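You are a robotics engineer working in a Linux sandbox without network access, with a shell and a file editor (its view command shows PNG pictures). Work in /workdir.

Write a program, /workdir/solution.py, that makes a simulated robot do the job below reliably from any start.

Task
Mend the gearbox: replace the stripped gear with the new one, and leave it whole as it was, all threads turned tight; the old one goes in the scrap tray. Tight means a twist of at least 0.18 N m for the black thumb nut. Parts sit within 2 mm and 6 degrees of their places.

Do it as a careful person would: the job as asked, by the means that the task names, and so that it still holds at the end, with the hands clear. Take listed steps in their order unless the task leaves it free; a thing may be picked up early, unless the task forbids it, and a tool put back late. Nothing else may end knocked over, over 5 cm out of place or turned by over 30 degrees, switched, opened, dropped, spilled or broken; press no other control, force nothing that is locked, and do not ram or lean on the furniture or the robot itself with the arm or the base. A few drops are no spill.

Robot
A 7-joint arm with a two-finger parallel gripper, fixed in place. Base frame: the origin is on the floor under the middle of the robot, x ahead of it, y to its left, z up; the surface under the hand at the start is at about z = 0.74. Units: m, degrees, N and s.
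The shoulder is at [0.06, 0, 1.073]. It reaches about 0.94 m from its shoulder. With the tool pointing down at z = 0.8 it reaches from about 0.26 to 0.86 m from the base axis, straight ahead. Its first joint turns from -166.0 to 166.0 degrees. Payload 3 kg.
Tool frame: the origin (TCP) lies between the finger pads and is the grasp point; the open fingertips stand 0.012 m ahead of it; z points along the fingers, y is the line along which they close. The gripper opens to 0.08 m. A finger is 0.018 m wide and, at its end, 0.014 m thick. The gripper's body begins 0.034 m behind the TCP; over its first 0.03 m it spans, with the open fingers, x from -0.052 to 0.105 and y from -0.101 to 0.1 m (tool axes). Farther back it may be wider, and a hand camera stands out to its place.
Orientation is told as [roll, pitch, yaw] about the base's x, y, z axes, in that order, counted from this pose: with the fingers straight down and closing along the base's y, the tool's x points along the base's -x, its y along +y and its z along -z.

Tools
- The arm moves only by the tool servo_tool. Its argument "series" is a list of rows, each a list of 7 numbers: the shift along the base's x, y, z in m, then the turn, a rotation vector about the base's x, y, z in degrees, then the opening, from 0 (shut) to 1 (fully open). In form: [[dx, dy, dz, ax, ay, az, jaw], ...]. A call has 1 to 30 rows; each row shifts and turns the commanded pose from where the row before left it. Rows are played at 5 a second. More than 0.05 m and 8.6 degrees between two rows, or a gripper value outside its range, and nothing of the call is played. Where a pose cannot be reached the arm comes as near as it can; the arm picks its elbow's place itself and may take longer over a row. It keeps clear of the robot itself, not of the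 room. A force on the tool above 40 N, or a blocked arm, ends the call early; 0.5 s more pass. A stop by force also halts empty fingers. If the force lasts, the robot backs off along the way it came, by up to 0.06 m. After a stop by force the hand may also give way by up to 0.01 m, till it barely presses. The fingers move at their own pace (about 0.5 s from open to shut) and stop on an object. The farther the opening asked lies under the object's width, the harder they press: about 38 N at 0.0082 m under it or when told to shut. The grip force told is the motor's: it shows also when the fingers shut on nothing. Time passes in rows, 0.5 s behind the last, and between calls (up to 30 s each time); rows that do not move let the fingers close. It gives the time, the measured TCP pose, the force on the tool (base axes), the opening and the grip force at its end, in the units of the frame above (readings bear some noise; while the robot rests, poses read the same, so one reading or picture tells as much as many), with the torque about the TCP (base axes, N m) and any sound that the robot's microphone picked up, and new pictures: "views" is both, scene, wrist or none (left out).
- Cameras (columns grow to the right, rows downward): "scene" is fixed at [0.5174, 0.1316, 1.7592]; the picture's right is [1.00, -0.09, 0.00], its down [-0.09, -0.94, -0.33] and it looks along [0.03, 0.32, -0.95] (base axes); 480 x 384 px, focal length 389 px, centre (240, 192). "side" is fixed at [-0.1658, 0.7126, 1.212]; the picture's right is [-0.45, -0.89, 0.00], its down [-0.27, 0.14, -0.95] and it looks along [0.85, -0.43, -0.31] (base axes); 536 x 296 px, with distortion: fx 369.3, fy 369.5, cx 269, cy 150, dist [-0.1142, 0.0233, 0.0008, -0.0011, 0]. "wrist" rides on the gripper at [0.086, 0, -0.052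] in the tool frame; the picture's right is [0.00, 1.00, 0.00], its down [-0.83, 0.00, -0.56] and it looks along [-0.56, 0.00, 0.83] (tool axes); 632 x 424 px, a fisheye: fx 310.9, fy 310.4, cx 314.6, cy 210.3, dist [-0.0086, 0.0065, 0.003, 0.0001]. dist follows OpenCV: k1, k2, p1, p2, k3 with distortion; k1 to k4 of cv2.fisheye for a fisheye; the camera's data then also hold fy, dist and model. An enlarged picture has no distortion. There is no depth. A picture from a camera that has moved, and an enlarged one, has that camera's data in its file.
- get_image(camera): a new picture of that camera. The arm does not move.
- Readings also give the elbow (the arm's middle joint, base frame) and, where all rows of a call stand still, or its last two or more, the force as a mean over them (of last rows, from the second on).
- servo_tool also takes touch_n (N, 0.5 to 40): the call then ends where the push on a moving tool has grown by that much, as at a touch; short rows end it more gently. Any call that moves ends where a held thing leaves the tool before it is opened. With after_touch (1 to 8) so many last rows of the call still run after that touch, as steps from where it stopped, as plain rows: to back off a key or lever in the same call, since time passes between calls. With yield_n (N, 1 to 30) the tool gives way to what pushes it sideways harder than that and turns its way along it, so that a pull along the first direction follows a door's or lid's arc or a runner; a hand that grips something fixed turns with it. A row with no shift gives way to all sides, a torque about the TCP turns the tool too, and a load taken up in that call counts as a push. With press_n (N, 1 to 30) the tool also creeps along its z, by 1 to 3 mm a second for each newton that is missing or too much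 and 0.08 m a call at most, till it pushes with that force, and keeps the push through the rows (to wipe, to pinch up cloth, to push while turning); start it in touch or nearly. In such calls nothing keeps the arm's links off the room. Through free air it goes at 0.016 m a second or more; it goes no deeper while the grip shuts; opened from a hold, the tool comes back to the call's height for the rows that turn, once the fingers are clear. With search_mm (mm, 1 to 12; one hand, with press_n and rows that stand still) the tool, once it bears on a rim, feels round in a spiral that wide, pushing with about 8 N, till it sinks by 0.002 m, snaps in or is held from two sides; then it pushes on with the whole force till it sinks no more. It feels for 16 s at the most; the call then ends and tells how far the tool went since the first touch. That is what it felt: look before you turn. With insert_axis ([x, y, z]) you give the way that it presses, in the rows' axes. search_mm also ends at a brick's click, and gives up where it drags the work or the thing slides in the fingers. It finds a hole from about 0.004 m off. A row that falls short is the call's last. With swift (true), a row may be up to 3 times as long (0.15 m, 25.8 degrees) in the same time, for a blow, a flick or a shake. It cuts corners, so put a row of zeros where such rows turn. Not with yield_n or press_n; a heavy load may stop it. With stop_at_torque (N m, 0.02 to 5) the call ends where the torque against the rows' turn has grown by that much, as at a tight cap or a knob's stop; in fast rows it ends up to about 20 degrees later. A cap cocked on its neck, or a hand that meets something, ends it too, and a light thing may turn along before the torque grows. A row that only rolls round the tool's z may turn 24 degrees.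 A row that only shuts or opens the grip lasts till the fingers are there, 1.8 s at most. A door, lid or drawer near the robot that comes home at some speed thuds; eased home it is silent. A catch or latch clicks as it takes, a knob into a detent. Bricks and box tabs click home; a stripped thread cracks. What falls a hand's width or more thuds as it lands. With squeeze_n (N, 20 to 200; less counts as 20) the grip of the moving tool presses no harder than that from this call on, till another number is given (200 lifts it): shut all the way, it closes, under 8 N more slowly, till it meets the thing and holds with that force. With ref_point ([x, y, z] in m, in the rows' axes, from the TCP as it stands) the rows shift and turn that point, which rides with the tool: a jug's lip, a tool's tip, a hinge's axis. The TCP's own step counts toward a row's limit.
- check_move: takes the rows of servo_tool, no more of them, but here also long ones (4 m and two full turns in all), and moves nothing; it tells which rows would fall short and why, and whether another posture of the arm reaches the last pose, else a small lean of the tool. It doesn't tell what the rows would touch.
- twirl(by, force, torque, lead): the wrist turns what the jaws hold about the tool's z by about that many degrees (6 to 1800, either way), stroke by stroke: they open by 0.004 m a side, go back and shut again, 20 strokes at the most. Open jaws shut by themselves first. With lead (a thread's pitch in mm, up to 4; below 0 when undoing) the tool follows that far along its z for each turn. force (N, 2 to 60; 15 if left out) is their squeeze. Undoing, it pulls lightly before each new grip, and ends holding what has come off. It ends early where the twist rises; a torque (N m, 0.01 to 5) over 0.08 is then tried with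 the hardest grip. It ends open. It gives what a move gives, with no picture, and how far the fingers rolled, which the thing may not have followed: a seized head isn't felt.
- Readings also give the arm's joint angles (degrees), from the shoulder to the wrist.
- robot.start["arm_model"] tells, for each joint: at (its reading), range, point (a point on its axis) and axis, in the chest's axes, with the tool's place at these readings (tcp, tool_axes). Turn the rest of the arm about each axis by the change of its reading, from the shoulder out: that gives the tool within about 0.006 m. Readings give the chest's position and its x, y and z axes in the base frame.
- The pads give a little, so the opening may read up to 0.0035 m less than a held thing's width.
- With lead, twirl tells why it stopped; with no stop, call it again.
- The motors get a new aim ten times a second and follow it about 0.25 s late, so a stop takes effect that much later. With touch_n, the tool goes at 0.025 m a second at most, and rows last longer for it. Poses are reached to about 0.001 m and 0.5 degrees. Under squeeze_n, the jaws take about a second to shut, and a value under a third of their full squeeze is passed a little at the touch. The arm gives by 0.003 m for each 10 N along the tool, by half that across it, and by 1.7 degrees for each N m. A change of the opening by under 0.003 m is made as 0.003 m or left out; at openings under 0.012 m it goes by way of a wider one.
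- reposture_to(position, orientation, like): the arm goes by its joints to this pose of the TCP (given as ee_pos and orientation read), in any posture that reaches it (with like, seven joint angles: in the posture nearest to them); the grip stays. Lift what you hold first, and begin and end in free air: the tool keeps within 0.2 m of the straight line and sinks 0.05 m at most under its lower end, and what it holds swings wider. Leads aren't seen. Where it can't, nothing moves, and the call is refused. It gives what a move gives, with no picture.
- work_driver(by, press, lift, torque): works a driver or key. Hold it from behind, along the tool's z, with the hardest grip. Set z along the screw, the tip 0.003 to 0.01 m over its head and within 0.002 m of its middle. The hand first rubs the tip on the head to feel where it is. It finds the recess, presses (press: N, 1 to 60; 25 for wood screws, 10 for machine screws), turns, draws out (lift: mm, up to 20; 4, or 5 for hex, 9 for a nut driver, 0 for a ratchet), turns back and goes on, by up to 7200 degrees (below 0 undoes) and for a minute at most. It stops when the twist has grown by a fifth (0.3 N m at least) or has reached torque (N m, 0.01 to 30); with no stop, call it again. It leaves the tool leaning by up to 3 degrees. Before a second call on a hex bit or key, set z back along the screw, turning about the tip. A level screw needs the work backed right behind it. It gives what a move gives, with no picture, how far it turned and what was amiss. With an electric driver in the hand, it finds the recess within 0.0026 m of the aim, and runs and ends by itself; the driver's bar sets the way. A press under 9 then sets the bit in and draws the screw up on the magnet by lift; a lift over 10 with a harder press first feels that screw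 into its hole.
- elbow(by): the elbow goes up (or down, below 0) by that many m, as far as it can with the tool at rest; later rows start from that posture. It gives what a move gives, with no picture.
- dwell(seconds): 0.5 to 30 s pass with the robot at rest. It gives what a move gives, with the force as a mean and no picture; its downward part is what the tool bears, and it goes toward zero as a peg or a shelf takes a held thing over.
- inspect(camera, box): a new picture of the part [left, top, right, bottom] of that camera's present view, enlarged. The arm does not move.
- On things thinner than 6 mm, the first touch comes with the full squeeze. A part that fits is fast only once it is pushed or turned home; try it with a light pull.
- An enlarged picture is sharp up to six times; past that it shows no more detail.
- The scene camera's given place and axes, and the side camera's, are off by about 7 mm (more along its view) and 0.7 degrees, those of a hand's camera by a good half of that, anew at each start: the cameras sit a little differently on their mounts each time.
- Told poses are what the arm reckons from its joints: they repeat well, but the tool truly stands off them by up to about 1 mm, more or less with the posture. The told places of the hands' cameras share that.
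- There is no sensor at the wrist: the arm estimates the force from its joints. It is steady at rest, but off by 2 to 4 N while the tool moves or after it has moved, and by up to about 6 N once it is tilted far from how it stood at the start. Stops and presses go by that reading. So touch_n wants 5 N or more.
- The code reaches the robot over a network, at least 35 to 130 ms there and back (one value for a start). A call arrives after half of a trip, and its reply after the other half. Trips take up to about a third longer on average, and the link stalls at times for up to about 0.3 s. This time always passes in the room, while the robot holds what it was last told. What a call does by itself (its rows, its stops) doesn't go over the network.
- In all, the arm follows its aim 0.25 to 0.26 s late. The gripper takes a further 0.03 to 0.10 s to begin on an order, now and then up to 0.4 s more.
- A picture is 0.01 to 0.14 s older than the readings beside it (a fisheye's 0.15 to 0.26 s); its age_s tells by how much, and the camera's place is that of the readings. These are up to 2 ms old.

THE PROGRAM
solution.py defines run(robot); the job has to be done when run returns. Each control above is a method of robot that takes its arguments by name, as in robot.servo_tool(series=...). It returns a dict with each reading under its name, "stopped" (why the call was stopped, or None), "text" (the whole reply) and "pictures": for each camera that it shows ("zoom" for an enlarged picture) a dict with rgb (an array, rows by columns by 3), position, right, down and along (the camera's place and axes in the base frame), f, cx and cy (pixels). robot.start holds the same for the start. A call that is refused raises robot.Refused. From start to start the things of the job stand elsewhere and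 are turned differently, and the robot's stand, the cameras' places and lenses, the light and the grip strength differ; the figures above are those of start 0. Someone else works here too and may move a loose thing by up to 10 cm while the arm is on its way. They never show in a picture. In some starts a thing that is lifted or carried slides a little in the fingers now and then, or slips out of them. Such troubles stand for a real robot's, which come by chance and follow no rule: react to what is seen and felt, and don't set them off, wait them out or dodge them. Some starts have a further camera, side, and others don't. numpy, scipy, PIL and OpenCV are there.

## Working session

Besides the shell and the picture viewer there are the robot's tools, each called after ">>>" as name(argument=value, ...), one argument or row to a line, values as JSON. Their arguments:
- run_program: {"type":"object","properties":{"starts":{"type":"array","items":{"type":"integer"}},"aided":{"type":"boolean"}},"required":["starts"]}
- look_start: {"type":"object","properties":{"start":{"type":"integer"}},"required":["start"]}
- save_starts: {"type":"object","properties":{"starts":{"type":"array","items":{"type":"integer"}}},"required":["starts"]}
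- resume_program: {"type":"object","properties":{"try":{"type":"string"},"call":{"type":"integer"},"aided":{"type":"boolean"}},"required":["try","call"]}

Start 0 reads:
clock: 0.0
ee_pos: [0.1874, 0.3469, 1.0843]
orientation: [0.0, 0.1, 0.0]
wrist_force: [0.1, -0.1, -0.1]
moment: [0.03, -0.01, -0.01]
opening: 0.08
grasp_force: 0.0
joint angles: [69.7, -32.4, 0.1, 148.2, 0.2, 64.3, 69.7]
elbow: [0.0251, -0.0939, 1.3839]
chest position: [0.0001, 0.0001, 1.073]
chest axes: [[1.0, 0.0, 0.0], [0.0, 1.0, 0.0], [0.0, 0.0, 1.0]]
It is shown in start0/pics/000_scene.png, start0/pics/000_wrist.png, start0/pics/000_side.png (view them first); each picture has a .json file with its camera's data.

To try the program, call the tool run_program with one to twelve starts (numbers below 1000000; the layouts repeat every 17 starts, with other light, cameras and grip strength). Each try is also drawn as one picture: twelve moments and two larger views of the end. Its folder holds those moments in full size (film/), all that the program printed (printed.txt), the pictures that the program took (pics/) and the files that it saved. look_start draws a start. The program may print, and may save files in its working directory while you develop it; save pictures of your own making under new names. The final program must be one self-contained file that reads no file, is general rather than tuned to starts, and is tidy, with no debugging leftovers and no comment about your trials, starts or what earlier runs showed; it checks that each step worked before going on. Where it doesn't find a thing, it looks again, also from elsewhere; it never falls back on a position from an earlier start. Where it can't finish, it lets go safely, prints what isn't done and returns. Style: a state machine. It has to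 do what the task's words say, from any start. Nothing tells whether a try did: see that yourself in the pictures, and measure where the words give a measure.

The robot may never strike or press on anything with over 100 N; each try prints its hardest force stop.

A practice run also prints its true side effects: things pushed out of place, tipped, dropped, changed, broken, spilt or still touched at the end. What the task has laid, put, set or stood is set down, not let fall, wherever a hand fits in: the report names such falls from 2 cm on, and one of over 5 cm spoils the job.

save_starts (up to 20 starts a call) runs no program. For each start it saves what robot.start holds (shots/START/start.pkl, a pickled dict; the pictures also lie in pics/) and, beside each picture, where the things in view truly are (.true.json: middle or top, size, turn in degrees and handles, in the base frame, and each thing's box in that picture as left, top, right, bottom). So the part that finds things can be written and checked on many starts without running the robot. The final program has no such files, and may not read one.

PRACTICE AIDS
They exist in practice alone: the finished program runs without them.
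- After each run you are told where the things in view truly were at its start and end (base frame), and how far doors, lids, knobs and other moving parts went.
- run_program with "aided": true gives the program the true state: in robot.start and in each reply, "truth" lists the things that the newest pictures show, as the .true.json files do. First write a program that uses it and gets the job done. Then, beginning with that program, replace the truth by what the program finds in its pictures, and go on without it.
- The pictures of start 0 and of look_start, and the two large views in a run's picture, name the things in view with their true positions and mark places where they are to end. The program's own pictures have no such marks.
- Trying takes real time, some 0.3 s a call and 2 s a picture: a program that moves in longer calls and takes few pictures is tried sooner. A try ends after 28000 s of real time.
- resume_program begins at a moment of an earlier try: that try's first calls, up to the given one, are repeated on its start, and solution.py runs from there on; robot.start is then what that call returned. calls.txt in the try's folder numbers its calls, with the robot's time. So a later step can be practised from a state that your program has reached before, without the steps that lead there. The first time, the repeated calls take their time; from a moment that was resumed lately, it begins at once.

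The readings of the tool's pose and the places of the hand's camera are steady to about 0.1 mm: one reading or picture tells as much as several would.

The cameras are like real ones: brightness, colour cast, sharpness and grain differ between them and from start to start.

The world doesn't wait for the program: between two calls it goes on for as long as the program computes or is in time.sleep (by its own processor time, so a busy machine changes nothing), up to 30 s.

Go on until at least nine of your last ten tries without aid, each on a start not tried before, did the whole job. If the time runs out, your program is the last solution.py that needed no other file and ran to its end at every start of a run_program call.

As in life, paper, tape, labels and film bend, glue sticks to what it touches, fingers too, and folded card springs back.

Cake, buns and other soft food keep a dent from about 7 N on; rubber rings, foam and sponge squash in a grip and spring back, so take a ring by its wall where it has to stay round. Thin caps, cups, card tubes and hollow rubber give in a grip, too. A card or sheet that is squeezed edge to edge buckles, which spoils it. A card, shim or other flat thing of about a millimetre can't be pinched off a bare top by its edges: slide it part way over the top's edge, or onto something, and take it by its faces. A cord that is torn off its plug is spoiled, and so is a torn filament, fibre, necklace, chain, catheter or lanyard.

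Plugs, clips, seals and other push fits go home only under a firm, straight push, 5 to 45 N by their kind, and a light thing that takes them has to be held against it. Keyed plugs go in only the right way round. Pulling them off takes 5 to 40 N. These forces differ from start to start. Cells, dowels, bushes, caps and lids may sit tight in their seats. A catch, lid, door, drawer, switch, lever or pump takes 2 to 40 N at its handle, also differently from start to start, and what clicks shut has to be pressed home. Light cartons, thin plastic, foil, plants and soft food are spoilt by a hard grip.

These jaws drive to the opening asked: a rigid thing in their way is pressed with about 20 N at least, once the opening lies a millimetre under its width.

```bash
cd /workdir; ls -laR . | head -50; cat start0/pics/*.json; nproc; free -g; python3 -c "import cv2, numpy, scipy, sys; print(cv2.__version__, numpy.__version__, scipy.__version__, sys.version)"; pip list 2>/dev/null
```

```text
.:
total 16
drwxr-xr-x  4 agent agent 4096 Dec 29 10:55 .
drwxr-xr-x 22 root  root  4096 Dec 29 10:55 ..
drwxr-xr-x  2 agent agent 4096 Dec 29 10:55 pics
drwxr-xr-x  3 agent agent 4096 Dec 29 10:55 start0

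./pics:
total 8
drwxr-xr-x 2 agent agent 4096 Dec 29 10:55 .
drwxr-xr-x 4 agent agent 4096 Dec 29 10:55 ..

./start0:
total 12
drwxr-xr-x 3 agent agent 4096 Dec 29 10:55 .
drwxr-xr-x 4 agent agent 4096 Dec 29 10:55 ..
drwxr-xr-x 2 agent agent 4096 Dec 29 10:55 pics

./start0/pics:
total 892
drwxr-xr-x 2 agent agent   4096 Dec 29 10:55 .
drwxr-xr-x 3 agent agent   4096 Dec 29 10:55 ..
-rw-r--r-- 1 agent agent    195 Jan  1  1970 000_scene.json
-rw-r--r-- 1 agent agent 263336 Jan  1  1970 000_scene.png
-rw-r--r-- 1 agent agent    276 Jan  1  1970 000_side.json
-rw-r--r-- 1 agent agent 249305 Jan  1  1970 000_side.png
-rw-r--r-- 1 agent agent    269 Jan  1  1970 000_wrist.json
-rw-r--r-- 1 agent agent 373181 Jan  1  1970 000_wrist.png
{"position": [0.5174, 0.1316, 1.7592], "right": [0.9959, -0.09, 0.0], "down": [-0.0851, -0.9419, -0.325], "along": [0.0293, 0.3236, -0.9457], "f": 389.4, "cx": 240.0, "cy": 192.0, "age_s": 0.094}{"position": [-0.1658, 0.7126, 1.212], "right": [-0.449, -0.8935, 0.0], "down": [-0.274, 0.1377, -0.9518], "along": [0.8505, -0.4274, -0.3066], "f": 369.3, "cx": 269.0, "cy": 150.0, "fy": 369.5, "dist": [-0.1142, 0.0233, 0.0008, -0.0011, 0], "model": "radial", "age_s": 0.099}{"position": [0.1013, 0.3475, 1.1361], "right": [0.0003, 1.0, -0.0017], "down": [0.8279, 0.0007, 0.561], "along": [0.561, -0.0015, -0.8279], "f": 310.9, "cx": 314.6, "cy": 210.3, "fy": 310.4, "dist": [-0.0086, 0.0065, 0.003, 0.0001], "model": "fisheye", "age_s": 0.163}2
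               total        used        free      shared  buff/cache   available
Mem:               3           0           3           0           0           3
Swap:              0           0           0
4.12.0 2.3.5 1.16.1 3.13.15 (main, Aug  5 2026, 12:25:43) [GCC 15.3.0]
```

View /workdir/start0/pics/000_scene.png

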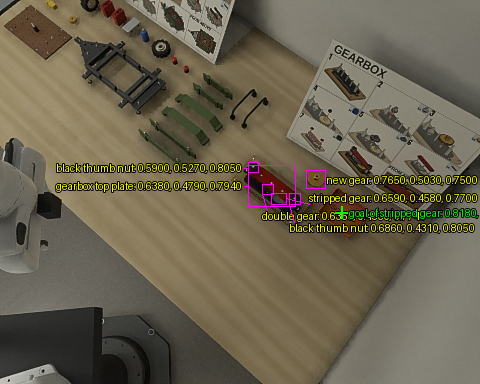

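View /workdir/start0/pics/000_wrist.png

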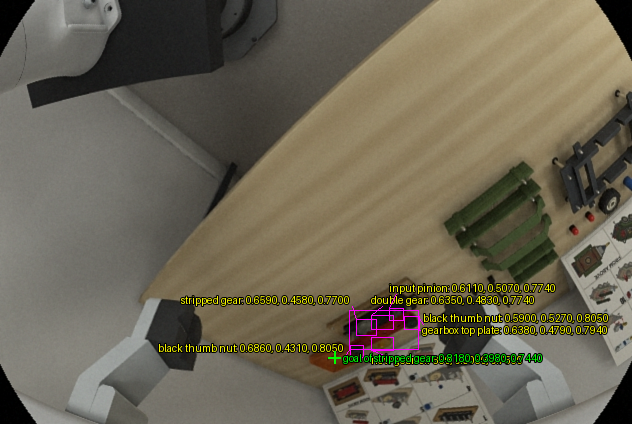

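View /workdir/start0/pics/000_side.png

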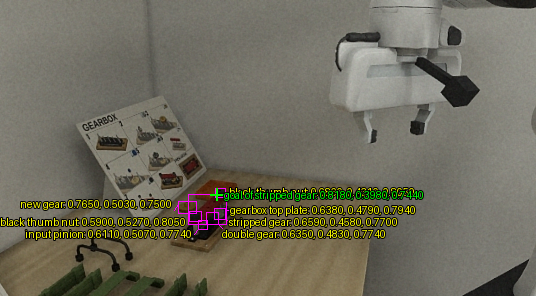

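>>> save_starts(
  starts=[0,1,2,3,4,5,6,7,8,9,10,11,12,13,14,15,16],
)

```text
shots/0: start.pkl, pics/000_scene.true.json, pics/000_wrist.true.json, pics/000_side.true.json
shots/1: start.pkl, pics/000_scene.true.json, pics/000_wrist.true.json, pics/000_side.true.json
shots/2: start.pkl, pics/000_scene.true.json, pics/000_wrist.true.json, pics/000_side.true.json
shots/3: start.pkl, pics/000_scene.true.json, pics/000_wrist.true.json, pics/000_side.true.json
shots/4: start.pkl, pics/000_scene.true.json, pics/000_wrist.true.json, pics/000_side.true.json
shots/5: start.pkl, pics/000_scene.true.json, pics/000_wrist.true.json, pics/000_side.true.json
shots/6: start.pkl, pics/000_scene.true.json, pics/000_wrist.true.json, pics/000_side.true.json
shots/7: start.pkl, pics/000_scene.true.json, pics/000_wrist.true.json, pics/000_side.true.json
shots/8: start.pkl, pics/000_scene.true.json, pics/000_wrist.true.json, pics/000_side.true.json
shots/9: start.pkl, pics/000_scene.true.json, pics/000_wrist.true.json, pics/000_side.true.json
shots/10: start.pkl, pics/000_scene.true.json, pics/000_wrist.true.json, pics/000_side.true.json
shots/11: start.pkl, pics/000_scene.true.json, pics/000_wrist.true.json, pics/000_side.true.json
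shots/12: start.pkl, pics/000_scene.true.json, pics/000_wrist.true.json, pics/000_side.true.json
shots/13: start.pkl, pics/000_scene.true.json, pics/000_wrist.true.json, pics/000_side.true.json
shots/14: start.pkl, pics/000_scene.true.json, pics/000_wrist.true.json, pics/000_side.true.json
shots/15: start.pkl, pics/000_scene.true.json, pics/000_wrist.true.json, pics/000_side.true.json
shots/16: start.pkl, pics/000_scene.true.json, pics/000_wrist.true.json, pics/000_side.true.json
```

```bash
cd /workdir; ls -R shots/0; cat shots/0/pics/000_scene.true.json; echo; python3 -c "
import pickle
s=pickle.load(open('shots/0/start.pkl','rb'))
for k,v in s.items():
    if k=='pictures':
        for c,p in v.items(): print(c,{a:(b if a!='rgb' else b.shape) for a,b in p.items()})
    else: print(k,':',v)
"
```

```text
shots/0:
pics
start.pkl

shots/0/pics:
000_scene.json
000_scene.png
000_scene.true.json
000_side.json
000_side.png
000_side.true.json
000_wrist.json
000_wrist.png
000_wrist.true.json
{"time_s": 0.0, "things": [{"name": "new gear", "centre": [0.765, 0.503, 0.75], "size": [0.049, 0.047, 0.02], "yaw": -29.0, "tilt": 0, "foot_top_z": [0.74, 0.76], "box": [306, 170, 325, 188]}, {"name": "double gear", "centre": [0.635, 0.483, 0.774], "size": [0.043, 0.042, 0.029], "yaw": -45.0, "tilt": 0, "foot_top_z": [0.76, 0.789], "box": [262, 184, 273, 194]}, {"name": "input pinion", "centre": [0.611, 0.507, 0.774], "size": [0.023, 0.022, 0.029], "yaw": -45.0, "tilt": 0, "foot_top_z": [0.76, 0.789]}, {"name": "gearbox top plate", "centre": [0.638, 0.479, 0.794], "size": [0.156, 0.034, 0.008], "yaw": -45.0, "tilt": 0, "foot_top_z": [0.79, 0.798], "box": [248, 165, 295, 206]}, {"name": "black thumb nut", "centre": [0.59, 0.527, 0.805], "size": [0.026, 0.026, 0.014], "yaw": -45.0, "tilt":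 0, "foot_top_z": [0.798, 0.812], "box": [248, 162, 258, 172]}, {"name": "black thumb nut", "centre": [0.686, 0.431, 0.805], "size": [0.026, 0.026, 0.014], "yaw": -45.0, "tilt": 0, "foot_top_z": [0.798, 0.812], "box": [289, 193, 300, 204]}, {"name": "stripped gear", "centre": [0.659, 0.458, 0.77], "size": [0.049, 0.047, 0.02], "yaw": -45.0, "tilt": 0, "foot_top_z": [0.76, 0.78], "box": [271, 193, 286, 204]}, {"name": "scrap tray", "top": [0.818, 0.398, 0.744], "size": [0.099, 0.089], "yaw": -45.0}]}
stopped : None
text : clock: 0.0
ee_pos: [0.1874, 0.3469, 1.0843]
orientation: [0.0, 0.1, 0.0]
wrist_force: [0.1, -0.1, -0.1]
moment: [0.03, -0.01, -0.01]
opening: 0.08
grasp_force: 0.0
joint angles: [69.7, -32.4, 0.1, 148.2, 0.2, 64.3, 69.7]
elbow: [0.0251, -0.0939, 1.3839]
chest position: [0.0001, 0.0001, 1.073]
chest axes: [[1.0, 0.0, 0.0], [0.0, 1.0, 0.0], [0.0, 0.0, 1.0]]
clock : 0.0
ee_pos : [0.1874, 0.3469, 1.0843]
orientation : [0.0, 0.1, 0.0]
wrist_force : [0.1, -0.1, -0.1]
moment : [0.03, -0.01, -0.01]
opening : 0.08
grasp_force : 0.0
joint angles : [69.7, -32.4, 0.1, 148.2, 0.2, 64.3, 69.7]
elbow : [0.0251, -0.0939, 1.3839]
chest position : [0.0001, 0.0001, 1.073]
chest axes : [[1.0, 0.0, 0.0], [0.0, 1.0, 0.0], [0.0, 0.0, 1.0]]
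scene {'position': array([0.5174, 0.1316, 1.7592]), 'right': array([ 0.9959, -0.09  ,  0.    ]), 'down': array([-0.0851, -0.9419, -0.325 ]), 'along': array([ 0.0293,  0.3236, -0.9457]), 'f': 389.4, 'cx': 240.0, 'cy': 192.0, 'age_s': 0.094, 'rgb': (384, 480, 3)}
wrist {'position': array([0.1013, 0.3475, 1.1361]), 'right': array([ 3.0e-04,  1.0e+00, -1.7e-03]), 'down': array([8.279e-01, 7.000e-04, 5.610e-01]), 'along': array([ 0.561 , -0.0015, -0.8279]), 'f': 310.9, 'cx': 314.6, 'cy': 210.3, 'fy': 310.4, 'dist': array([-0.0086,  0.0065,  0.003 ,  0.0001]), 'model': 'fisheye', 'age_s': 0.163, 'rgb': (424, 632, 3)}
side {'position': array([-0.1658,  0.7126,  1.212 ]), 'right': array([-0.449 , -0.8935,  0.    ]), 'down': array([-0.274 ,  0.1377, -0.9518]), 'along': array([ 0.8505, -0.4274, -0.3066]), 'f': 369.3, 'cx': 269.0, 'cy': 150.0, 'fy': 369.5, 'dist': array([-0.1142,  0.0233,  0.0008, -0.0011,  0.    ]), 'model': 'radial', 'age_s': 0.099, 'rgb': (296, 536, 3)}
arm_model : {'at': [69.66, -32.44, 0.11, 148.18, 0.17, 64.32, 69.72], 'range': [[-164.0, 164.0], [-99.0, 99.0], [-164.0, 164.0], [6.0, 174.0], [-164.0, 164.0], [-33.0, 179.0], [-209.0, 119.0]], 'point': [[0.06, 0.0, 0.0], [0.06, 0.0, 0.0], [0.0011, -0.159, 0.2667], [0.0251, -0.0936, 0.3109], [0.1573, 0.2645, 0.2185], [0.1573, 0.2645, 0.2185], [0.1877, 0.347, 0.1115]], 'axis': [[0.0, 0.0, 1.0], [-0.9377, 0.3475, 0.0], [-0.1864, -0.5031, 0.8439], [-0.9382, 0.346, -0.001], [0.3121, 0.845, -0.4342], [-0.9378, 0.3472, 0.0016], [-0.0018, -0.0003, -1.0]], 'slides': [False, False, False, False, False, False, False], 'tcp': [0.1875, 0.347, 0.0115], 'tool_axes': [[-1.0, 0.0007, 0.0018], [0.0007, 1.0, -0.0003], [-0.0018, -0.0003, -1.0]]}
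```

```bash
cd /workdir; python3 -c "
import pickle, json, numpy as np, cv2
ims=[];ws=[]
for i in range(17):
    s=pickle.load(open(f'shots/{i}/start.pkl','rb'))
    print(i, s['ee_pos'], s['orientation'], s['joint angles'], s['chest position'], list(s['pictures']), s['pictures']['scene']['position'], s['pictures']['scene']['f'],s['pictures']['scene']['rgb'].shape, s['pictures']['wrist']['f'], s['pictures']['wrist']['rgb'].shape)
    t=json.load(open(f'shots/{i}/pics/000_scene.true.json'))
    for th in t['things']:
        print('    ',th['name'], th.get('centre',th.get('top')), th['size'], th['yaw'], th.get('foot_top_z'))
    ims.append(s['pictures']['scene']['rgb'])
    ws.append(s['pictures']['wrist']['rgb'])
"
```

```text
0 [0.1874, 0.3469, 1.0843] [0.0, 0.1, 0.0] [69.7, -32.4, 0.1, 148.2, 0.2, 64.3, 69.7] [0.0001, 0.0001, 1.073] ['scene', 'wrist', 'side'] [0.5174 0.1316 1.7592] 389.4 (384, 480, 3) 310.9 (424, 632, 3)
     new gear [0.765, 0.503, 0.75] [0.049, 0.047, 0.02] -29.0 [0.74, 0.76]
     double gear [0.635, 0.483, 0.774] [0.043, 0.042, 0.029] -45.0 [0.76, 0.789]
     input pinion [0.611, 0.507, 0.774] [0.023, 0.022, 0.029] -45.0 [0.76, 0.789]
     gearbox top plate [0.638, 0.479, 0.794] [0.156, 0.034, 0.008] -45.0 [0.79, 0.798]
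     black thumb nut [0.59, 0.527, 0.805] [0.026, 0.026, 0.014] -45.0 [0.798, 0.812]
     black thumb nut [0.686, 0.431, 0.805] [0.026, 0.026, 0.014] -45.0 [0.798, 0.812]
     stripped gear [0.659, 0.458, 0.77] [0.049, 0.047, 0.02] -45.0 [0.76, 0.78]
     scrap tray [0.818, 0.398, 0.744] [0.099, 0.089] -45.0 None
1 [0.3536, 0.3372, 1.059] [-0.1, 0.1, -0.1] [48.7, -16.4, 0.3, 138.4, 0.1, 58.1, 48.9] [-0.0, -0.0, 1.0729] ['scene', 'wrist', 'side'] [0.5358 0.1862 1.7378] 424.7 (384, 480, 3) 310.9 (424, 632, 3)
     new gear [0.556, 0.389, 0.75] [0.049, 0.047, 0.02] -100.0 [0.74, 0.76]
     double gear [0.67, 0.447, 0.774] [0.043, 0.042, 0.029] -45.0 [0.76, 0.789]
     input pinion [0.646, 0.471, 0.774] [0.023, 0.022, 0.029] -45.0 [0.76, 0.789]
     gearbox top plate [0.674, 0.444, 0.794] [0.156, 0.034, 0.008] -45.0 [0.79, 0.798]
     black thumb nut [0.625, 0.492, 0.805] [0.026, 0.026, 0.014] -45.0 [0.798, 0.812]
     black thumb nut [0.722, 0.396, 0.805] [0.026, 0.026, 0.014] -45.0 [0.798, 0.812]
     stripped gear [0.695, 0.422, 0.77] [0.049, 0.047, 0.02] -45.0 [0.76, 0.78]
     scrap tray [0.854, 0.362, 0.744] [0.099, 0.089] -45.0 None
     long side board [0.38, 0.589, 0.761] [0.174, 0.012, 0.042] -45.0 [0.74, 0.782]
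     long side board [0.411, 0.62, 0.761] [0.174, 0.012, 0.042] -45.0 [0.74, 0.782]
2 [0.3678, 0.3167, 1.0238] [0.0, 0.0, -0.1] [45.4, -14.8, 0.4, 142.4, 0.1, 52.5, 45.8] [-0.0001, -0.0, 1.0731] ['scene', 'wrist', 'side'] [0.2558 0.2489 1.6581] 527.5 (384, 480, 3) 310.9 (424, 632, 3)
     new gear [0.165, 0.524, 0.75] [0.049, 0.047, 0.02] 72.0 [0.74, 0.76]
     double gear [0.108, 0.64, 0.774] [0.043, 0.042, 0.029] 0.0 [0.76, 0.789]
     input pinion [0.074, 0.64, 0.774] [0.023, 0.022, 0.029] 0.0 [0.76, 0.789]
     gearbox top plate [0.113, 0.64, 0.794] [0.156, 0.034, 0.008] 0.0 [0.79, 0.798]
     black thumb nut [0.045, 0.64, 0.805] [0.026, 0.026, 0.014] 0.0 [0.798, 0.812]
     black thumb nut [0.181, 0.64, 0.805] [0.026, 0.026, 0.014] 0.0 [0.798, 0.812]
     stripped gear [0.143, 0.64, 0.77] [0.049, 0.047, 0.02] 0.0 [0.76, 0.78]
     scrap tray [0.298, 0.71, 0.744] [0.099, 0.089] 0.0 None
3 [-0.2356, 0.417, 1.0359] [0.0, -0.1, 0.0] [39.6, 55.3, 101.6, 124.1, -55.0, 79.6, -195.9] [0.0002, -0.0001, 1.0732] ['scene', 'wrist', 'side'] [-0.4899  0.9682  1.4628] 450.1 (384, 480, 3) 310.9 (424, 632, 3)
     new gear [0.247, 0.642, 0.75] [0.049, 0.047, 0.02] -57.0 [0.74, 0.76]
     double gear [0.008, 0.69, 0.774] [0.043, 0.042, 0.029] 0.0 [0.76, 0.789]
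     input pinion [-0.026, 0.69, 0.774] [0.023, 0.022, 0.029] 0.0 [0.76, 0.789]
     gearbox top plate [0.013, 0.69, 0.794] [0.156, 0.034, 0.008] 0.0 [0.79, 0.798]
     black thumb nut [-0.055, 0.69, 0.805] [0.026, 0.026, 0.014] 0.0 [0.798, 0.812]
     black thumb nut [0.081, 0.69, 0.805] [0.026, 0.026, 0.014] 0.0 [0.798, 0.812]
     stripped gear [0.043, 0.69, 0.77] [0.049, 0.047, 0.02] 0.0 [0.76, 0.78]
     scrap tray [0.198, 0.76, 0.744] [0.099, 0.089] 0.0 None
     long side board [-0.297, 0.585, 0.761] [0.174, 0.012, 0.042] 0.0 [0.74, 0.782]
     long side board [-0.297, 0.629, 0.761] [0.174, 0.012, 0.042] 0.0 [0.74, 0.782]
     mudguard [-0.302, 0.685, 0.756] [0.166, 0.026, 0.033] 0.0 [0.74, 0.773]
     mudguard [-0.302, 0.743, 0.756] [0.166, 0.026, 0.033] 0.0 [0.74, 0.773]
4 [0.1222, 0.4523, 1.0822] [0.0, 0.0, 0.0] [76.1, -16.2, 5.7, 134.5, 1.8, 61.6, 80.7] [0.0001, -0.0001, 1.0729] ['scene', 'wrist', 'side'] [0.3091 0.4342 1.6954] 433.7 (384, 480, 3) 310.9 (424, 632, 3)
     new gear [0.228, 0.612, 0.75] [0.049, 0.047, 0.02] 149.0 [0.74, 0.76]
     double gear [0.158, 0.74, 0.774] [0.043, 0.042, 0.029] 0.0 [0.76, 0.789]
     input pinion [0.124, 0.74, 0.774] [0.023, 0.022, 0.029] 0.0 [0.76, 0.789]
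     gearbox top plate [0.163, 0.74, 0.794] [0.156, 0.034, 0.008] 0.0 [0.79, 0.798]
     black thumb nut [0.095, 0.74, 0.805] [0.026, 0.026, 0.014] 0.0 [0.798, 0.812]
     black thumb nut [0.231, 0.74, 0.805] [0.026, 0.026, 0.014] 0.0 [0.798, 0.812]
     stripped gear [0.192, 0.74, 0.77] [0.049, 0.047, 0.02] 0.0 [0.76, 0.78]
     scrap tray [0.347, 0.81, 0.744] [0.099, 0.089] 0.0 None
5 [0.3549, 0.3305, 1.0467] [0.0, 0.0, 0.0] [48.7, -16.3, -0.4, 140.2, -0.1, 56.1, 48.4] [0.0001, -0.0001, 1.073] ['scene', 'wrist', 'side'] [0.4935 0.2321 1.6846] 501.1 (384, 480, 3) 310.9 (424, 632, 3)
     new gear [0.475, 0.542, 0.75] [0.049, 0.047, 0.02] -13.0 [0.74, 0.76]
     double gear [0.599, 0.447, 0.774] [0.043, 0.042, 0.029] -45.0 [0.76, 0.789]
     input pinion [0.575, 0.471, 0.774] [0.023, 0.022, 0.029] -45.0 [0.76, 0.789]
     gearbox top plate [0.603, 0.444, 0.794] [0.156, 0.034, 0.008] -45.0 [0.79, 0.798]
     black thumb nut [0.555, 0.492, 0.805] [0.026, 0.026, 0.014] -45.0 [0.798, 0.812]
     black thumb nut [0.651, 0.396, 0.805] [0.026, 0.026, 0.014] -45.0 [0.798, 0.812]
     stripped gear [0.624, 0.422, 0.77] [0.049, 0.047, 0.02] -45.0 [0.76, 0.78]
     scrap tray [0.769, 0.27, 0.744] [0.099, 0.089] -9.0 None
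     long side board [0.309, 0.589, 0.761] [0.174, 0.012, 0.042] -45.0 [0.74, 0.782]
     long side board [0.34, 0.62, 0.761] [0.174, 0.012, 0.042] -45.0 [0.74, 0.782]
     mudguard [0.377, 0.663, 0.756] [0.166, 0.026, 0.033] -45.0 [0.74, 0.773]
6 [0.1321, 0.5369, 1.0231] [0.1, 0.0, 0.0] [81.2, 1.9, 1.1, 123.7, -0.1, 54.3, 82.4] [-0.0, 0.0001, 1.0731] ['scene', 'wrist', 'side'] [0.3641 0.2149 1.7216] 502.2 (384, 480, 3) 310.9 (424, 632, 3)
     new gear [0.215, 0.542, 0.75] [0.049, 0.047, 0.02] -11.0 [0.74, 0.76]
     double gear [0.358, 0.64, 0.774] [0.043, 0.042, 0.029] 0.0 [0.76, 0.789]
     input pinion [0.324, 0.64, 0.774] [0.023, 0.022, 0.029] 0.0 [0.76, 0.789]
     gearbox top plate [0.363, 0.64, 0.794] [0.156, 0.034, 0.008] 0.0 [0.79, 0.798]
     black thumb nut [0.295, 0.64, 0.805] [0.026, 0.026, 0.014] 0.0 [0.798, 0.812]
     black thumb nut [0.431, 0.64, 0.805] [0.026, 0.026, 0.014] 0.0 [0.798, 0.812]
     stripped gear [0.393, 0.64, 0.77] [0.049, 0.047, 0.02] 0.0 [0.76, 0.78]
     scrap tray [0.435, 0.511, 0.744] [0.099, 0.089] 83.0 None
     long side board [0.053, 0.535, 0.761] [0.174, 0.012, 0.042] 0.0 [0.74, 0.782]
     long side board [0.053, 0.579, 0.761] [0.174, 0.012, 0.042] 0.0 [0.74, 0.782]
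     mudguard [0.048, 0.635, 0.756] [0.166, 0.026, 0.033] 0.0 [0.74, 0.773]
     mudguard [0.048, 0.693, 0.756] [0.166, 0.026, 0.033] 0.0 [0.74, 0.773]
     short end board [0.038, 0.747, 0.756] [0.012, 0.112, 0.032] 90.0 [0.74, 0.772]
     canopy hoop [0.135, 0.795, 0.763] [0.013, 0.112, 0.045] 0.0 [0.74, 0.785]
     canopy hoop [0.179, 0.795, 0.763] [0.013, 0.112, 0.045] 0.0 [0.74, 0.785]
     short end board [0.038, 0.792, 0.756] [0.012, 0.112, 0.032] 90.0 [0.74, 0.772]
7 [0.2234, 0.33, 1.0486] [0.0, 0.0, -0.1] [62.5, -30.6, 1.2, 152.3, 0.7, 58.3, 63.2] [-0.0, -0.0, 1.0729] ['scene', 'wrist', 'side'] [0.0522 0.4016 1.6898] 484.2 (384, 480, 3) 310.9 (424, 632, 3)
     new gear [0.194, 0.573, 0.75] [0.049, 0.047, 0.02] -95.0 [0.74, 0.76]
     double gear [0.058, 0.69, 0.774] [0.043, 0.042, 0.029] 0.0 [0.76, 0.789]
     input pinion [0.024, 0.69, 0.774] [0.023, 0.022, 0.029] 0.0 [0.76, 0.789]
     gearbox top plate [0.063, 0.69, 0.794] [0.156, 0.034, 0.008] 0.0 [0.79, 0.798]
     black thumb nut [-0.005, 0.69, 0.805] [0.026, 0.026, 0.014] 0.0 [0.798, 0.812]
     black thumb nut [0.131, 0.69, 0.805] [0.026, 0.026, 0.014] 0.0 [0.798, 0.812]
     stripped gear [0.093, 0.69, 0.77] [0.049, 0.047, 0.02] 0.0 [0.76, 0.78]
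     scrap tray [0.248, 0.76, 0.744] [0.099, 0.089] 0.0 None
8 [0.3706, 0.0732, 1.0904] [0.1, 0.0, 0.1] [24.6, -44.0, -10.0, 154.4, -7.3, 69.3, 19.9] [0.0001, -0.0, 1.0731] ['scene', 'wrist', 'side'] [0.4334 0.005  1.6767] 516.2 (384, 480, 3) 310.9 (424, 632, 3)
     new gear [0.651, 0.14, 0.75] [0.049, 0.047, 0.02] -170.0 [0.74, 0.76]
     double gear [0.64, -0.007, 0.774] [0.043, 0.042, 0.029] -90.0 [0.76, 0.789]
     input pinion [0.64, 0.027, 0.774] [0.023, 0.022, 0.029] -90.0 [0.76, 0.789]
     gearbox top plate [0.64, -0.012, 0.794] [0.156, 0.034, 0.008] -90.0 [0.79, 0.798]
     black thumb nut [0.64, 0.056, 0.805] [0.026, 0.026, 0.014] -90.0 [0.798, 0.812]
     black thumb nut [0.64, -0.08, 0.805] [0.026, 0.026, 0.014] -90.0 [0.798, 0.812]
     stripped gear [0.64, -0.042, 0.77] [0.049, 0.047, 0.02] -90.0 [0.76, 0.78]
     scrap tray [0.625, -0.22, 0.744] [0.099, 0.089] 33.0 None
     long side board [0.535, 0.298, 0.761] [0.174, 0.012, 0.042] -90.0 [0.74, 0.782]
9 [0.3768, 0.0552, 1.1116] [-0.1, -0.1, 0.1] [15.9, -43.7, -5.1, 151.5, -3.8, 72.0, 13.3] [-0.0002, 0.0, 1.0732] ['scene', 'wrist', 'side'] [ 0.3242 -0.0768  2.0367] 527.5 (384, 480, 3) 310.9 (424, 632, 3)
     new gear [0.821, 0.047, 0.75] [0.049, 0.047, 0.02] 105.0 [0.74, 0.76]
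     double gear [0.74, -0.057, 0.774] [0.043, 0.042, 0.029] -90.0 [0.76, 0.789]
     input pinion [0.74, -0.023, 0.774] [0.023, 0.022, 0.029] -90.0 [0.76, 0.789]
     gearbox top plate [0.74, -0.062, 0.794] [0.156, 0.034, 0.008] -90.0 [0.79, 0.798]
     black thumb nut [0.74, 0.006, 0.805] [0.026, 0.026, 0.014] -90.0 [0.798, 0.812]
     black thumb nut [0.74, -0.13, 0.805] [0.026, 0.026, 0.014] -90.0 [0.798, 0.812]
     stripped gear [0.74, -0.092, 0.77] [0.049, 0.047, 0.02] -90.0 [0.76, 0.78]
     scrap tray [0.607, -0.223, 0.744] [0.099, 0.089] 67.0 None
10 [0.3866, 0.2934, 1.0164] [-0.1, 0.0, 0.1] [41.2, -14.6, 0.7, 143.4, 0.2, 51.3, 41.7] [-0.0001, 0.0, 1.073] ['scene', 'wrist', 'side'] [0.0204 0.3848 1.7249] 467.7 (384, 480, 3) 310.9 (424, 632, 3)
     new gear [0.15, 0.579, 0.75] [0.049, 0.047, 0.02] 99.0 [0.74, 0.76]
     double gear [0.058, 0.74, 0.774] [0.043, 0.042, 0.029] 0.0 [0.76, 0.789]
     input pinion [0.024, 0.74, 0.774] [0.023, 0.022, 0.029] 0.0 [0.76, 0.789]
     gearbox top plate [0.063, 0.74, 0.794] [0.156, 0.034, 0.008] 0.0 [0.79, 0.798]
     black thumb nut [-0.005, 0.74, 0.805] [0.026, 0.026, 0.014] 0.0 [0.798, 0.812]
     black thumb nut [0.131, 0.74, 0.805] [0.026, 0.026, 0.014] 0.0 [0.798, 0.812]
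     stripped gear [0.092, 0.74, 0.77] [0.049, 0.047, 0.02] 0.0 [0.76, 0.78]
     scrap tray [0.233, 0.754, 0.744] [0.099, 0.089] -9.0 None
11 [-0.186, 0.3661, 1.0519] [-0.1, 0.0, -0.1] [54.5, -39.4, 62.4, 137.7, 37.4, 68.2, 94.7] [0.0001, -0.0, 1.073] ['scene', 'wrist', 'side'] [-0.0151  0.5556  1.7677] 527.5 (384, 480, 3) 310.9 (424, 632, 3)
     new gear [0.142, 0.844, 0.75] [0.049, 0.047, 0.02] -159.0 [0.74, 0.76]
     double gear [0.058, 0.74, 0.774] [0.043, 0.042, 0.029] 0.0 [0.76, 0.789]
     input pinion [0.024, 0.74, 0.774] [0.023, 0.022, 0.029] 0.0 [0.76, 0.789]
     gearbox top plate [0.063, 0.74, 0.794] [0.156, 0.034, 0.008] 0.0 [0.79, 0.798]
     black thumb nut [-0.005, 0.74, 0.805] [0.026, 0.026, 0.014] 0.0 [0.798, 0.812]
     black thumb nut [0.131, 0.74, 0.805] [0.026, 0.026, 0.014] 0.0 [0.798, 0.812]
     stripped gear [0.092, 0.74, 0.77] [0.049, 0.047, 0.02] 0.0 [0.76, 0.78]
     scrap tray [0.247, 0.81, 0.744] [0.099, 0.089] 0.0 None
     long side board [-0.248, 0.635, 0.761] [0.174, 0.012, 0.042] 0.0 [0.74, 0.782]
     long side board [-0.248, 0.679, 0.761] [0.174, 0.012, 0.042] 0.0 [0.74, 0.782]
12 [0.0117, 0.4017, 1.0303] [0.0, 0.1, -0.1] [59.6, -27.2, 36.2, 147.5, 18.9, 56.5, 82.0] [0.0001, -0.0, 1.0732] ['scene', 'wrist', 'side'] [0.2691 0.3415 1.7136] 425.9 (384, 480, 3) 310.9 (424, 632, 3)
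     new gear [0.267, 0.771, 0.75] [0.049, 0.047, 0.02] -60.0 [0.74, 0.76]
     double gear [0.058, 0.69, 0.774] [0.043, 0.042, 0.029] 0.0 [0.76, 0.789]
     input pinion [0.024, 0.69, 0.774] [0.023, 0.022, 0.029] 0.0 [0.76, 0.789]
     gearbox top plate [0.063, 0.69, 0.794] [0.156, 0.034, 0.008] 0.0 [0.79, 0.798]
     black thumb nut [-0.005, 0.69, 0.805] [0.026, 0.026, 0.014] 0.0 [0.798, 0.812]
     black thumb nut [0.131, 0.69, 0.805] [0.026, 0.026, 0.014] 0.0 [0.798, 0.812]
     stripped gear [0.093, 0.69, 0.77] [0.049, 0.047, 0.02] 0.0 [0.76, 0.78]
     scrap tray [0.249, 0.545, 0.744] [0.099, 0.089] -33.0 None
     scrap tray [0.249, 0.545, 0.751] [0.105, 0.095, 0.022] -33.0 [0.74, 0.762]
     long side board [-0.247, 0.585, 0.761] [0.174, 0.012, 0.042] 0.0 [0.74, 0.782]
     long side board [-0.247, 0.629, 0.761] [0.174, 0.012, 0.042] 0.0 [0.74, 0.782]
13 [0.3857, 0.1182, 1.0178] [0.0, -0.1, 0.1] [19.5, -32.7, 0.4, 158.6, 0.2, 53.9, 19.6] [-0.0001, 0.0, 1.0728] ['scene', 'wrist', 'side'] [ 0.4176 -0.2397  1.7551] 527.5 (384, 480, 3) 310.9 (424, 632, 3)
     new gear [0.804, -0.117, 0.75] [0.049, 0.047, 0.02] -91.0 [0.74, 0.76]
     double gear [0.69, -0.208, 0.774] [0.043, 0.042, 0.029] -90.0 [0.76, 0.789]
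     input pinion [0.69, -0.174, 0.774] [0.023, 0.022, 0.029] -90.0 [0.76, 0.789]
     gearbox top plate [0.69, -0.213, 0.794] [0.156, 0.034, 0.008] -90.0 [0.79, 0.798]
     black thumb nut [0.69, -0.145, 0.805] [0.026, 0.026, 0.014] -90.0 [0.798, 0.812]
     black thumb nut [0.69, -0.281, 0.805] [0.026, 0.026, 0.014] -90.0 [0.798, 0.812]
     stripped gear [0.69, -0.242, 0.77] [0.049, 0.047, 0.02] -90.0 [0.76, 0.78]
     scrap tray [0.76, -0.397, 0.744] [0.099, 0.089] -90.0 None
     long side board [0.585, 0.098, 0.761] [0.174, 0.012, 0.042] -90.0 [0.74, 0.782]
     long side board [0.629, 0.098, 0.761] [0.174, 0.012, 0.042] -90.0 [0.74, 0.782]
     mudguard [0.685, 0.103, 0.756] [0.166, 0.026, 0.033] -90.0 [0.74, 0.773]
     mudguard [0.743, 0.103, 0.756] [0.166, 0.026, 0.033] -90.0 [0.74, 0.773]
14 [-0.1147, 0.4613, 1.0528] [0.0, 0.0, 0.0] [63.3, -11.6, 45.8, 130.5, 9.8, 58.1, 103.3] [0.0002, -0.0001, 1.0731] ['scene', 'wrist', 'side'] [0.1202 0.4251 1.7225] 527.5 (384, 480, 3) 310.9 (424, 632, 3)
     new gear [0.366, 0.707, 0.75] [0.049, 0.047, 0.02] -23.0 [0.74, 0.76]
     double gear [0.208, 0.74, 0.774] [0.043, 0.042, 0.029] 0.0 [0.76, 0.789]
     input pinion [0.174, 0.74, 0.774] [0.023, 0.022, 0.029] 0.0 [0.76, 0.789]
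     gearbox top plate [0.213, 0.74, 0.794] [0.156, 0.034, 0.008] 0.0 [0.79, 0.798]
     black thumb nut [0.145, 0.74, 0.805] [0.026, 0.026, 0.014] 0.0 [0.798, 0.812]
     black thumb nut [0.281, 0.74, 0.805] [0.026, 0.026, 0.014] 0.0 [0.798, 0.812]
     stripped gear [0.242, 0.74, 0.77] [0.049, 0.047, 0.02] 0.0 [0.76, 0.78]
     scrap tray [0.397, 0.81, 0.744] [0.099, 0.089] 0.0 None
     long side board [-0.098, 0.635, 0.761] [0.174, 0.012, 0.042] 0.0 [0.74, 0.782]
     long side board [-0.098, 0.679, 0.761] [0.174, 0.012, 0.042] 0.0 [0.74, 0.782]
     mudguard [-0.103, 0.735, 0.756] [0.166, 0.026, 0.033] 0.0 [0.74, 0.773]
     mudguard [-0.103, 0.793, 0.756] [0.166, 0.026, 0.033] 0.0 [0.74, 0.773]
15 [-0.0338, 0.4773, 1.0526] [0.1, 0.1, -0.1] [76.8, -10.1, 23.6, 132.0, 4.9, 57.3, 97.5] [0.0002, -0.0001, 1.0733] ['scene', 'wrist', 'side'] [0.0967 0.4498 1.6977] 491.6 (384, 480, 3) 310.9 (424, 632, 3)
     new gear [0.222, 0.67, 0.75] [0.049, 0.047, 0.02] 9.0 [0.74, 0.76]
     double gear [0.008, 0.74, 0.774] [0.043, 0.042, 0.029] 0.0 [0.76, 0.789]
     input pinion [-0.026, 0.74, 0.774] [0.023, 0.022, 0.029] 0.0 [0.76, 0.789]
     gearbox top plate [0.013, 0.74, 0.794] [0.156, 0.034, 0.008] 0.0 [0.79, 0.798]
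     black thumb nut [-0.055, 0.74, 0.805] [0.026, 0.026, 0.014] 0.0 [0.798, 0.812]
     black thumb nut [0.081, 0.74, 0.805] [0.026, 0.026, 0.014] 0.0 [0.798, 0.812]
     stripped gear [0.043, 0.74, 0.77] [0.049, 0.047, 0.02] 0.0 [0.76, 0.78]
     scrap tray [0.198, 0.81, 0.744] [0.099, 0.089] 0.0 None
     long side board [-0.297, 0.635, 0.761] [0.174, 0.012, 0.042] 0.0 [0.74, 0.782]
     long side board [-0.297, 0.679, 0.761] [0.174, 0.012, 0.042] 0.0 [0.74, 0.782]
16 [0.2109, 0.3546, 1.0962] [0.1, 0.0, -0.1] [66.3, -30.0, 0.6, 144.5, 0.4, 65.4, 66.8] [-0.0002, -0.0001, 1.0731] ['scene', 'wrist', 'side'] [0.2122 0.388  1.6741] 470.4 (384, 480, 3) 310.9 (424, 632, 3)
     new gear [0.335, 0.577, 0.75] [0.049, 0.047, 0.02] -131.0 [0.74, 0.76]
     double gear [0.108, 0.64, 0.774] [0.043, 0.042, 0.029] 0.0 [0.76, 0.789]
     input pinion [0.074, 0.64, 0.774] [0.023, 0.022, 0.029] 0.0 [0.76, 0.789]
     gearbox top plate [0.113, 0.64, 0.794] [0.156, 0.034, 0.008] 0.0 [0.79, 0.798]
     black thumb nut [0.045, 0.64, 0.805] [0.026, 0.026, 0.014] 0.0 [0.798, 0.812]
     black thumb nut [0.181, 0.64, 0.805] [0.026, 0.026, 0.014] 0.0 [0.798, 0.812]
     stripped gear [0.143, 0.64, 0.77] [0.049, 0.047, 0.02] 0.0 [0.76, 0.78]
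     scrap tray [0.298, 0.71, 0.744] [0.099, 0.089] 0.0 None
```

```bash
cd /workdir; mkdir -p tmp; python3 -c "
import pickle, json, numpy as np, cv2
ims=[];ws=[]
for i in range(17):
    s=pickle.load(open(f'shots/{i}/start.pkl','rb'))
    a=s['pictures']['scene']['rgb'].copy(); cv2.putText(a,str(i),(5,25),0,0.8,(255,255,0),2); ims.append(a)
    a=s['pictures']['wrist']['rgb'].copy(); cv2.putText(a,str(i),(5,25),0,0.8,(255,255,0),2); ws.append(a)
ims.append(ims[0]*0); ws.append(ws[0]*0)
for k in range(2):
    m=np.vstack([np.hstack(ims[k*9+r*3:k*9+r*3+3]) for r in range(3)])
    cv2.imwrite(f'tmp/scene{k}.png',m[...,::-1])
    m=np.vstack([np.hstack(ws[k*9+r*3:k*9+r*3+3]) for r in range(3)])
    cv2.imwrite(f'tmp/wrist{k}.png',m[...,::-1])
"
```

```text
(no output)
```

View /workdir/tmp/scene0.png

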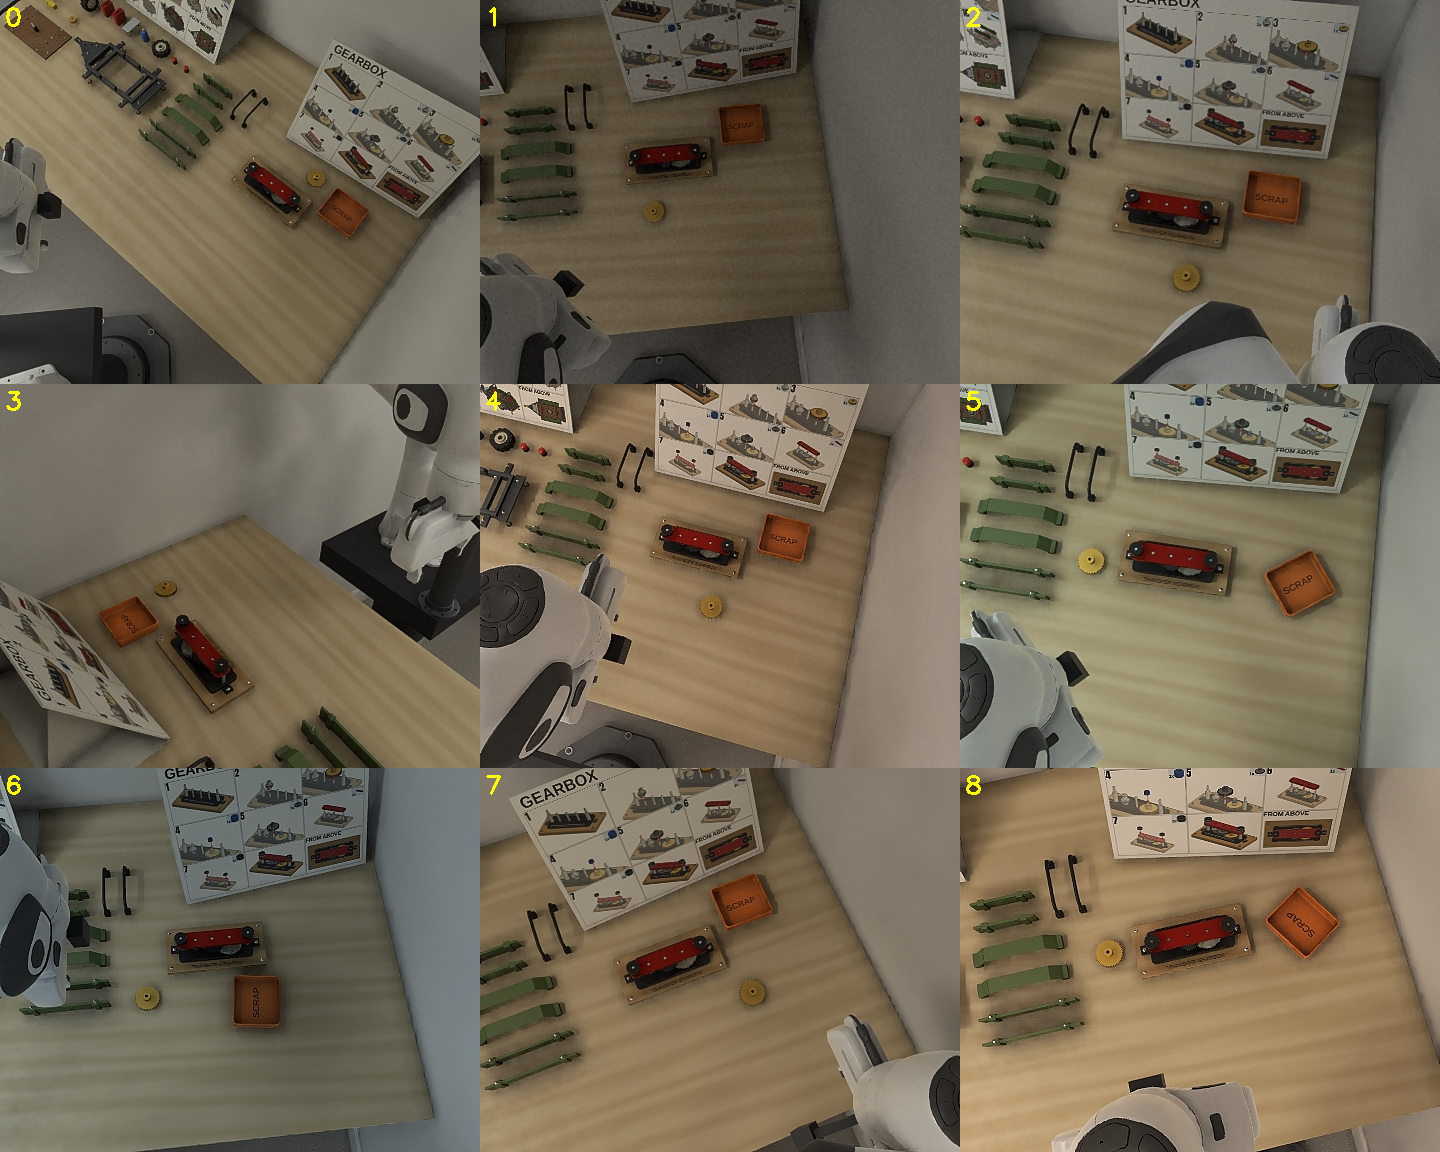

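View /workdir/tmp/scene1.png

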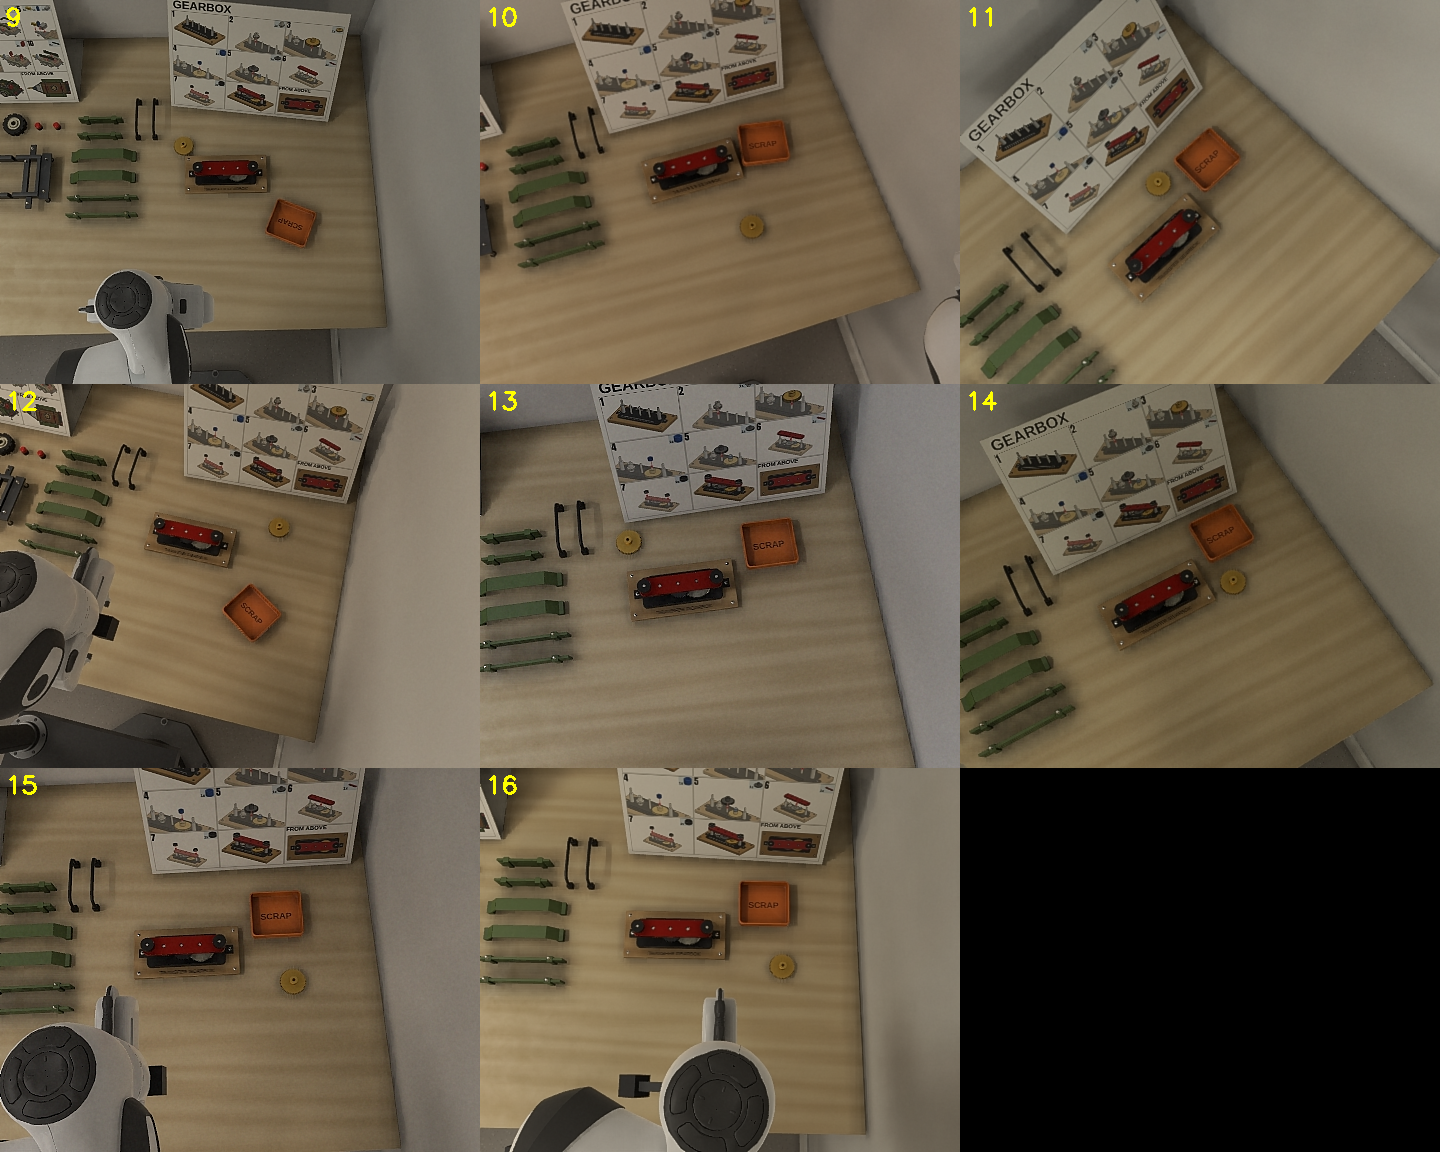

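```bash
cd /workdir; cat > solution.py <<'EOF'
import numpy as np, pickle
from scipy.spatial.transform import Rotation as Rot
R0=np.diag([-1.,1,-1])
def Rof(o): return Rot.from_euler('xyz',o,degrees=True).as_matrix()@R0
class A:
    def __init__(s,r): s.r=r; s.last=r.start; s.p=np.array(r.start['ee_pos']); s.R=Rof(r.start['orientation']); s.jaw=1.0
    def go(s,p,yaw,pitch=0,views='none'):
        R=Rot.from_euler('z',yaw,degrees=True).as_matrix()@Rot.from_euler('y',pitch,degrees=True).as_matrix()@R0
        d=np.array(p)-s.p; rv=Rot.from_matrix(R@s.R.T).as_rotvec(degrees=True)
        n=int(max(1,np.ceil(np.linalg.norm(d)/0.04),np.ceil(np.linalg.norm(rv)/8)))
        rows=[list(d/n)+list(rv/n)+[s.jaw]]*n
        rows=[[float(v) for v in r] for r in rows]
        s.last=s.r.servo_tool(series=rows,views=views); s.p=np.array(p,float); s.R=R
        print(s.last['text']); return s.last
def run(robot):
    print([m for m in dir(robot) if not m.startswith('_')])
    print(robot.start['truth'])
    a=A(robot)
    r=robot.inspect(camera='scene',box=[150,0,270,90]); print(r['text'])
    r=robot.inspect(camera='scene',box=[270,0,390,90])
    r=robot.inspect(camera='scene',box=[160,110,300,220])
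    a.go([0.62,-0.012,0.95],0,views='both')
    r=robot.inspect(camera='wrist',box=[200,150,430,330]); print(r['text']); print({k:v for k,v in r['pictures']['zoom'].items() if k!='rgb'})
    a.go([0.64,-0.012,0.87],0,views='both')
    r=robot.inspect(camera='wrist',box=[160,100,470,330])
    a.go([0.56,-0.012,0.82],0,-25,views='both')
    r=robot.inspect(camera='wrist',box=[160,100,470,330])
    a.go([0.66,-0.05,0.95],0,-30,views='both')
    r=robot.inspect(camera='wrist',box=[100,80,330,300])
    r=robot.inspect(camera='wrist',box=[250,80,480,300])
EOF
```

```text
(no output)
```

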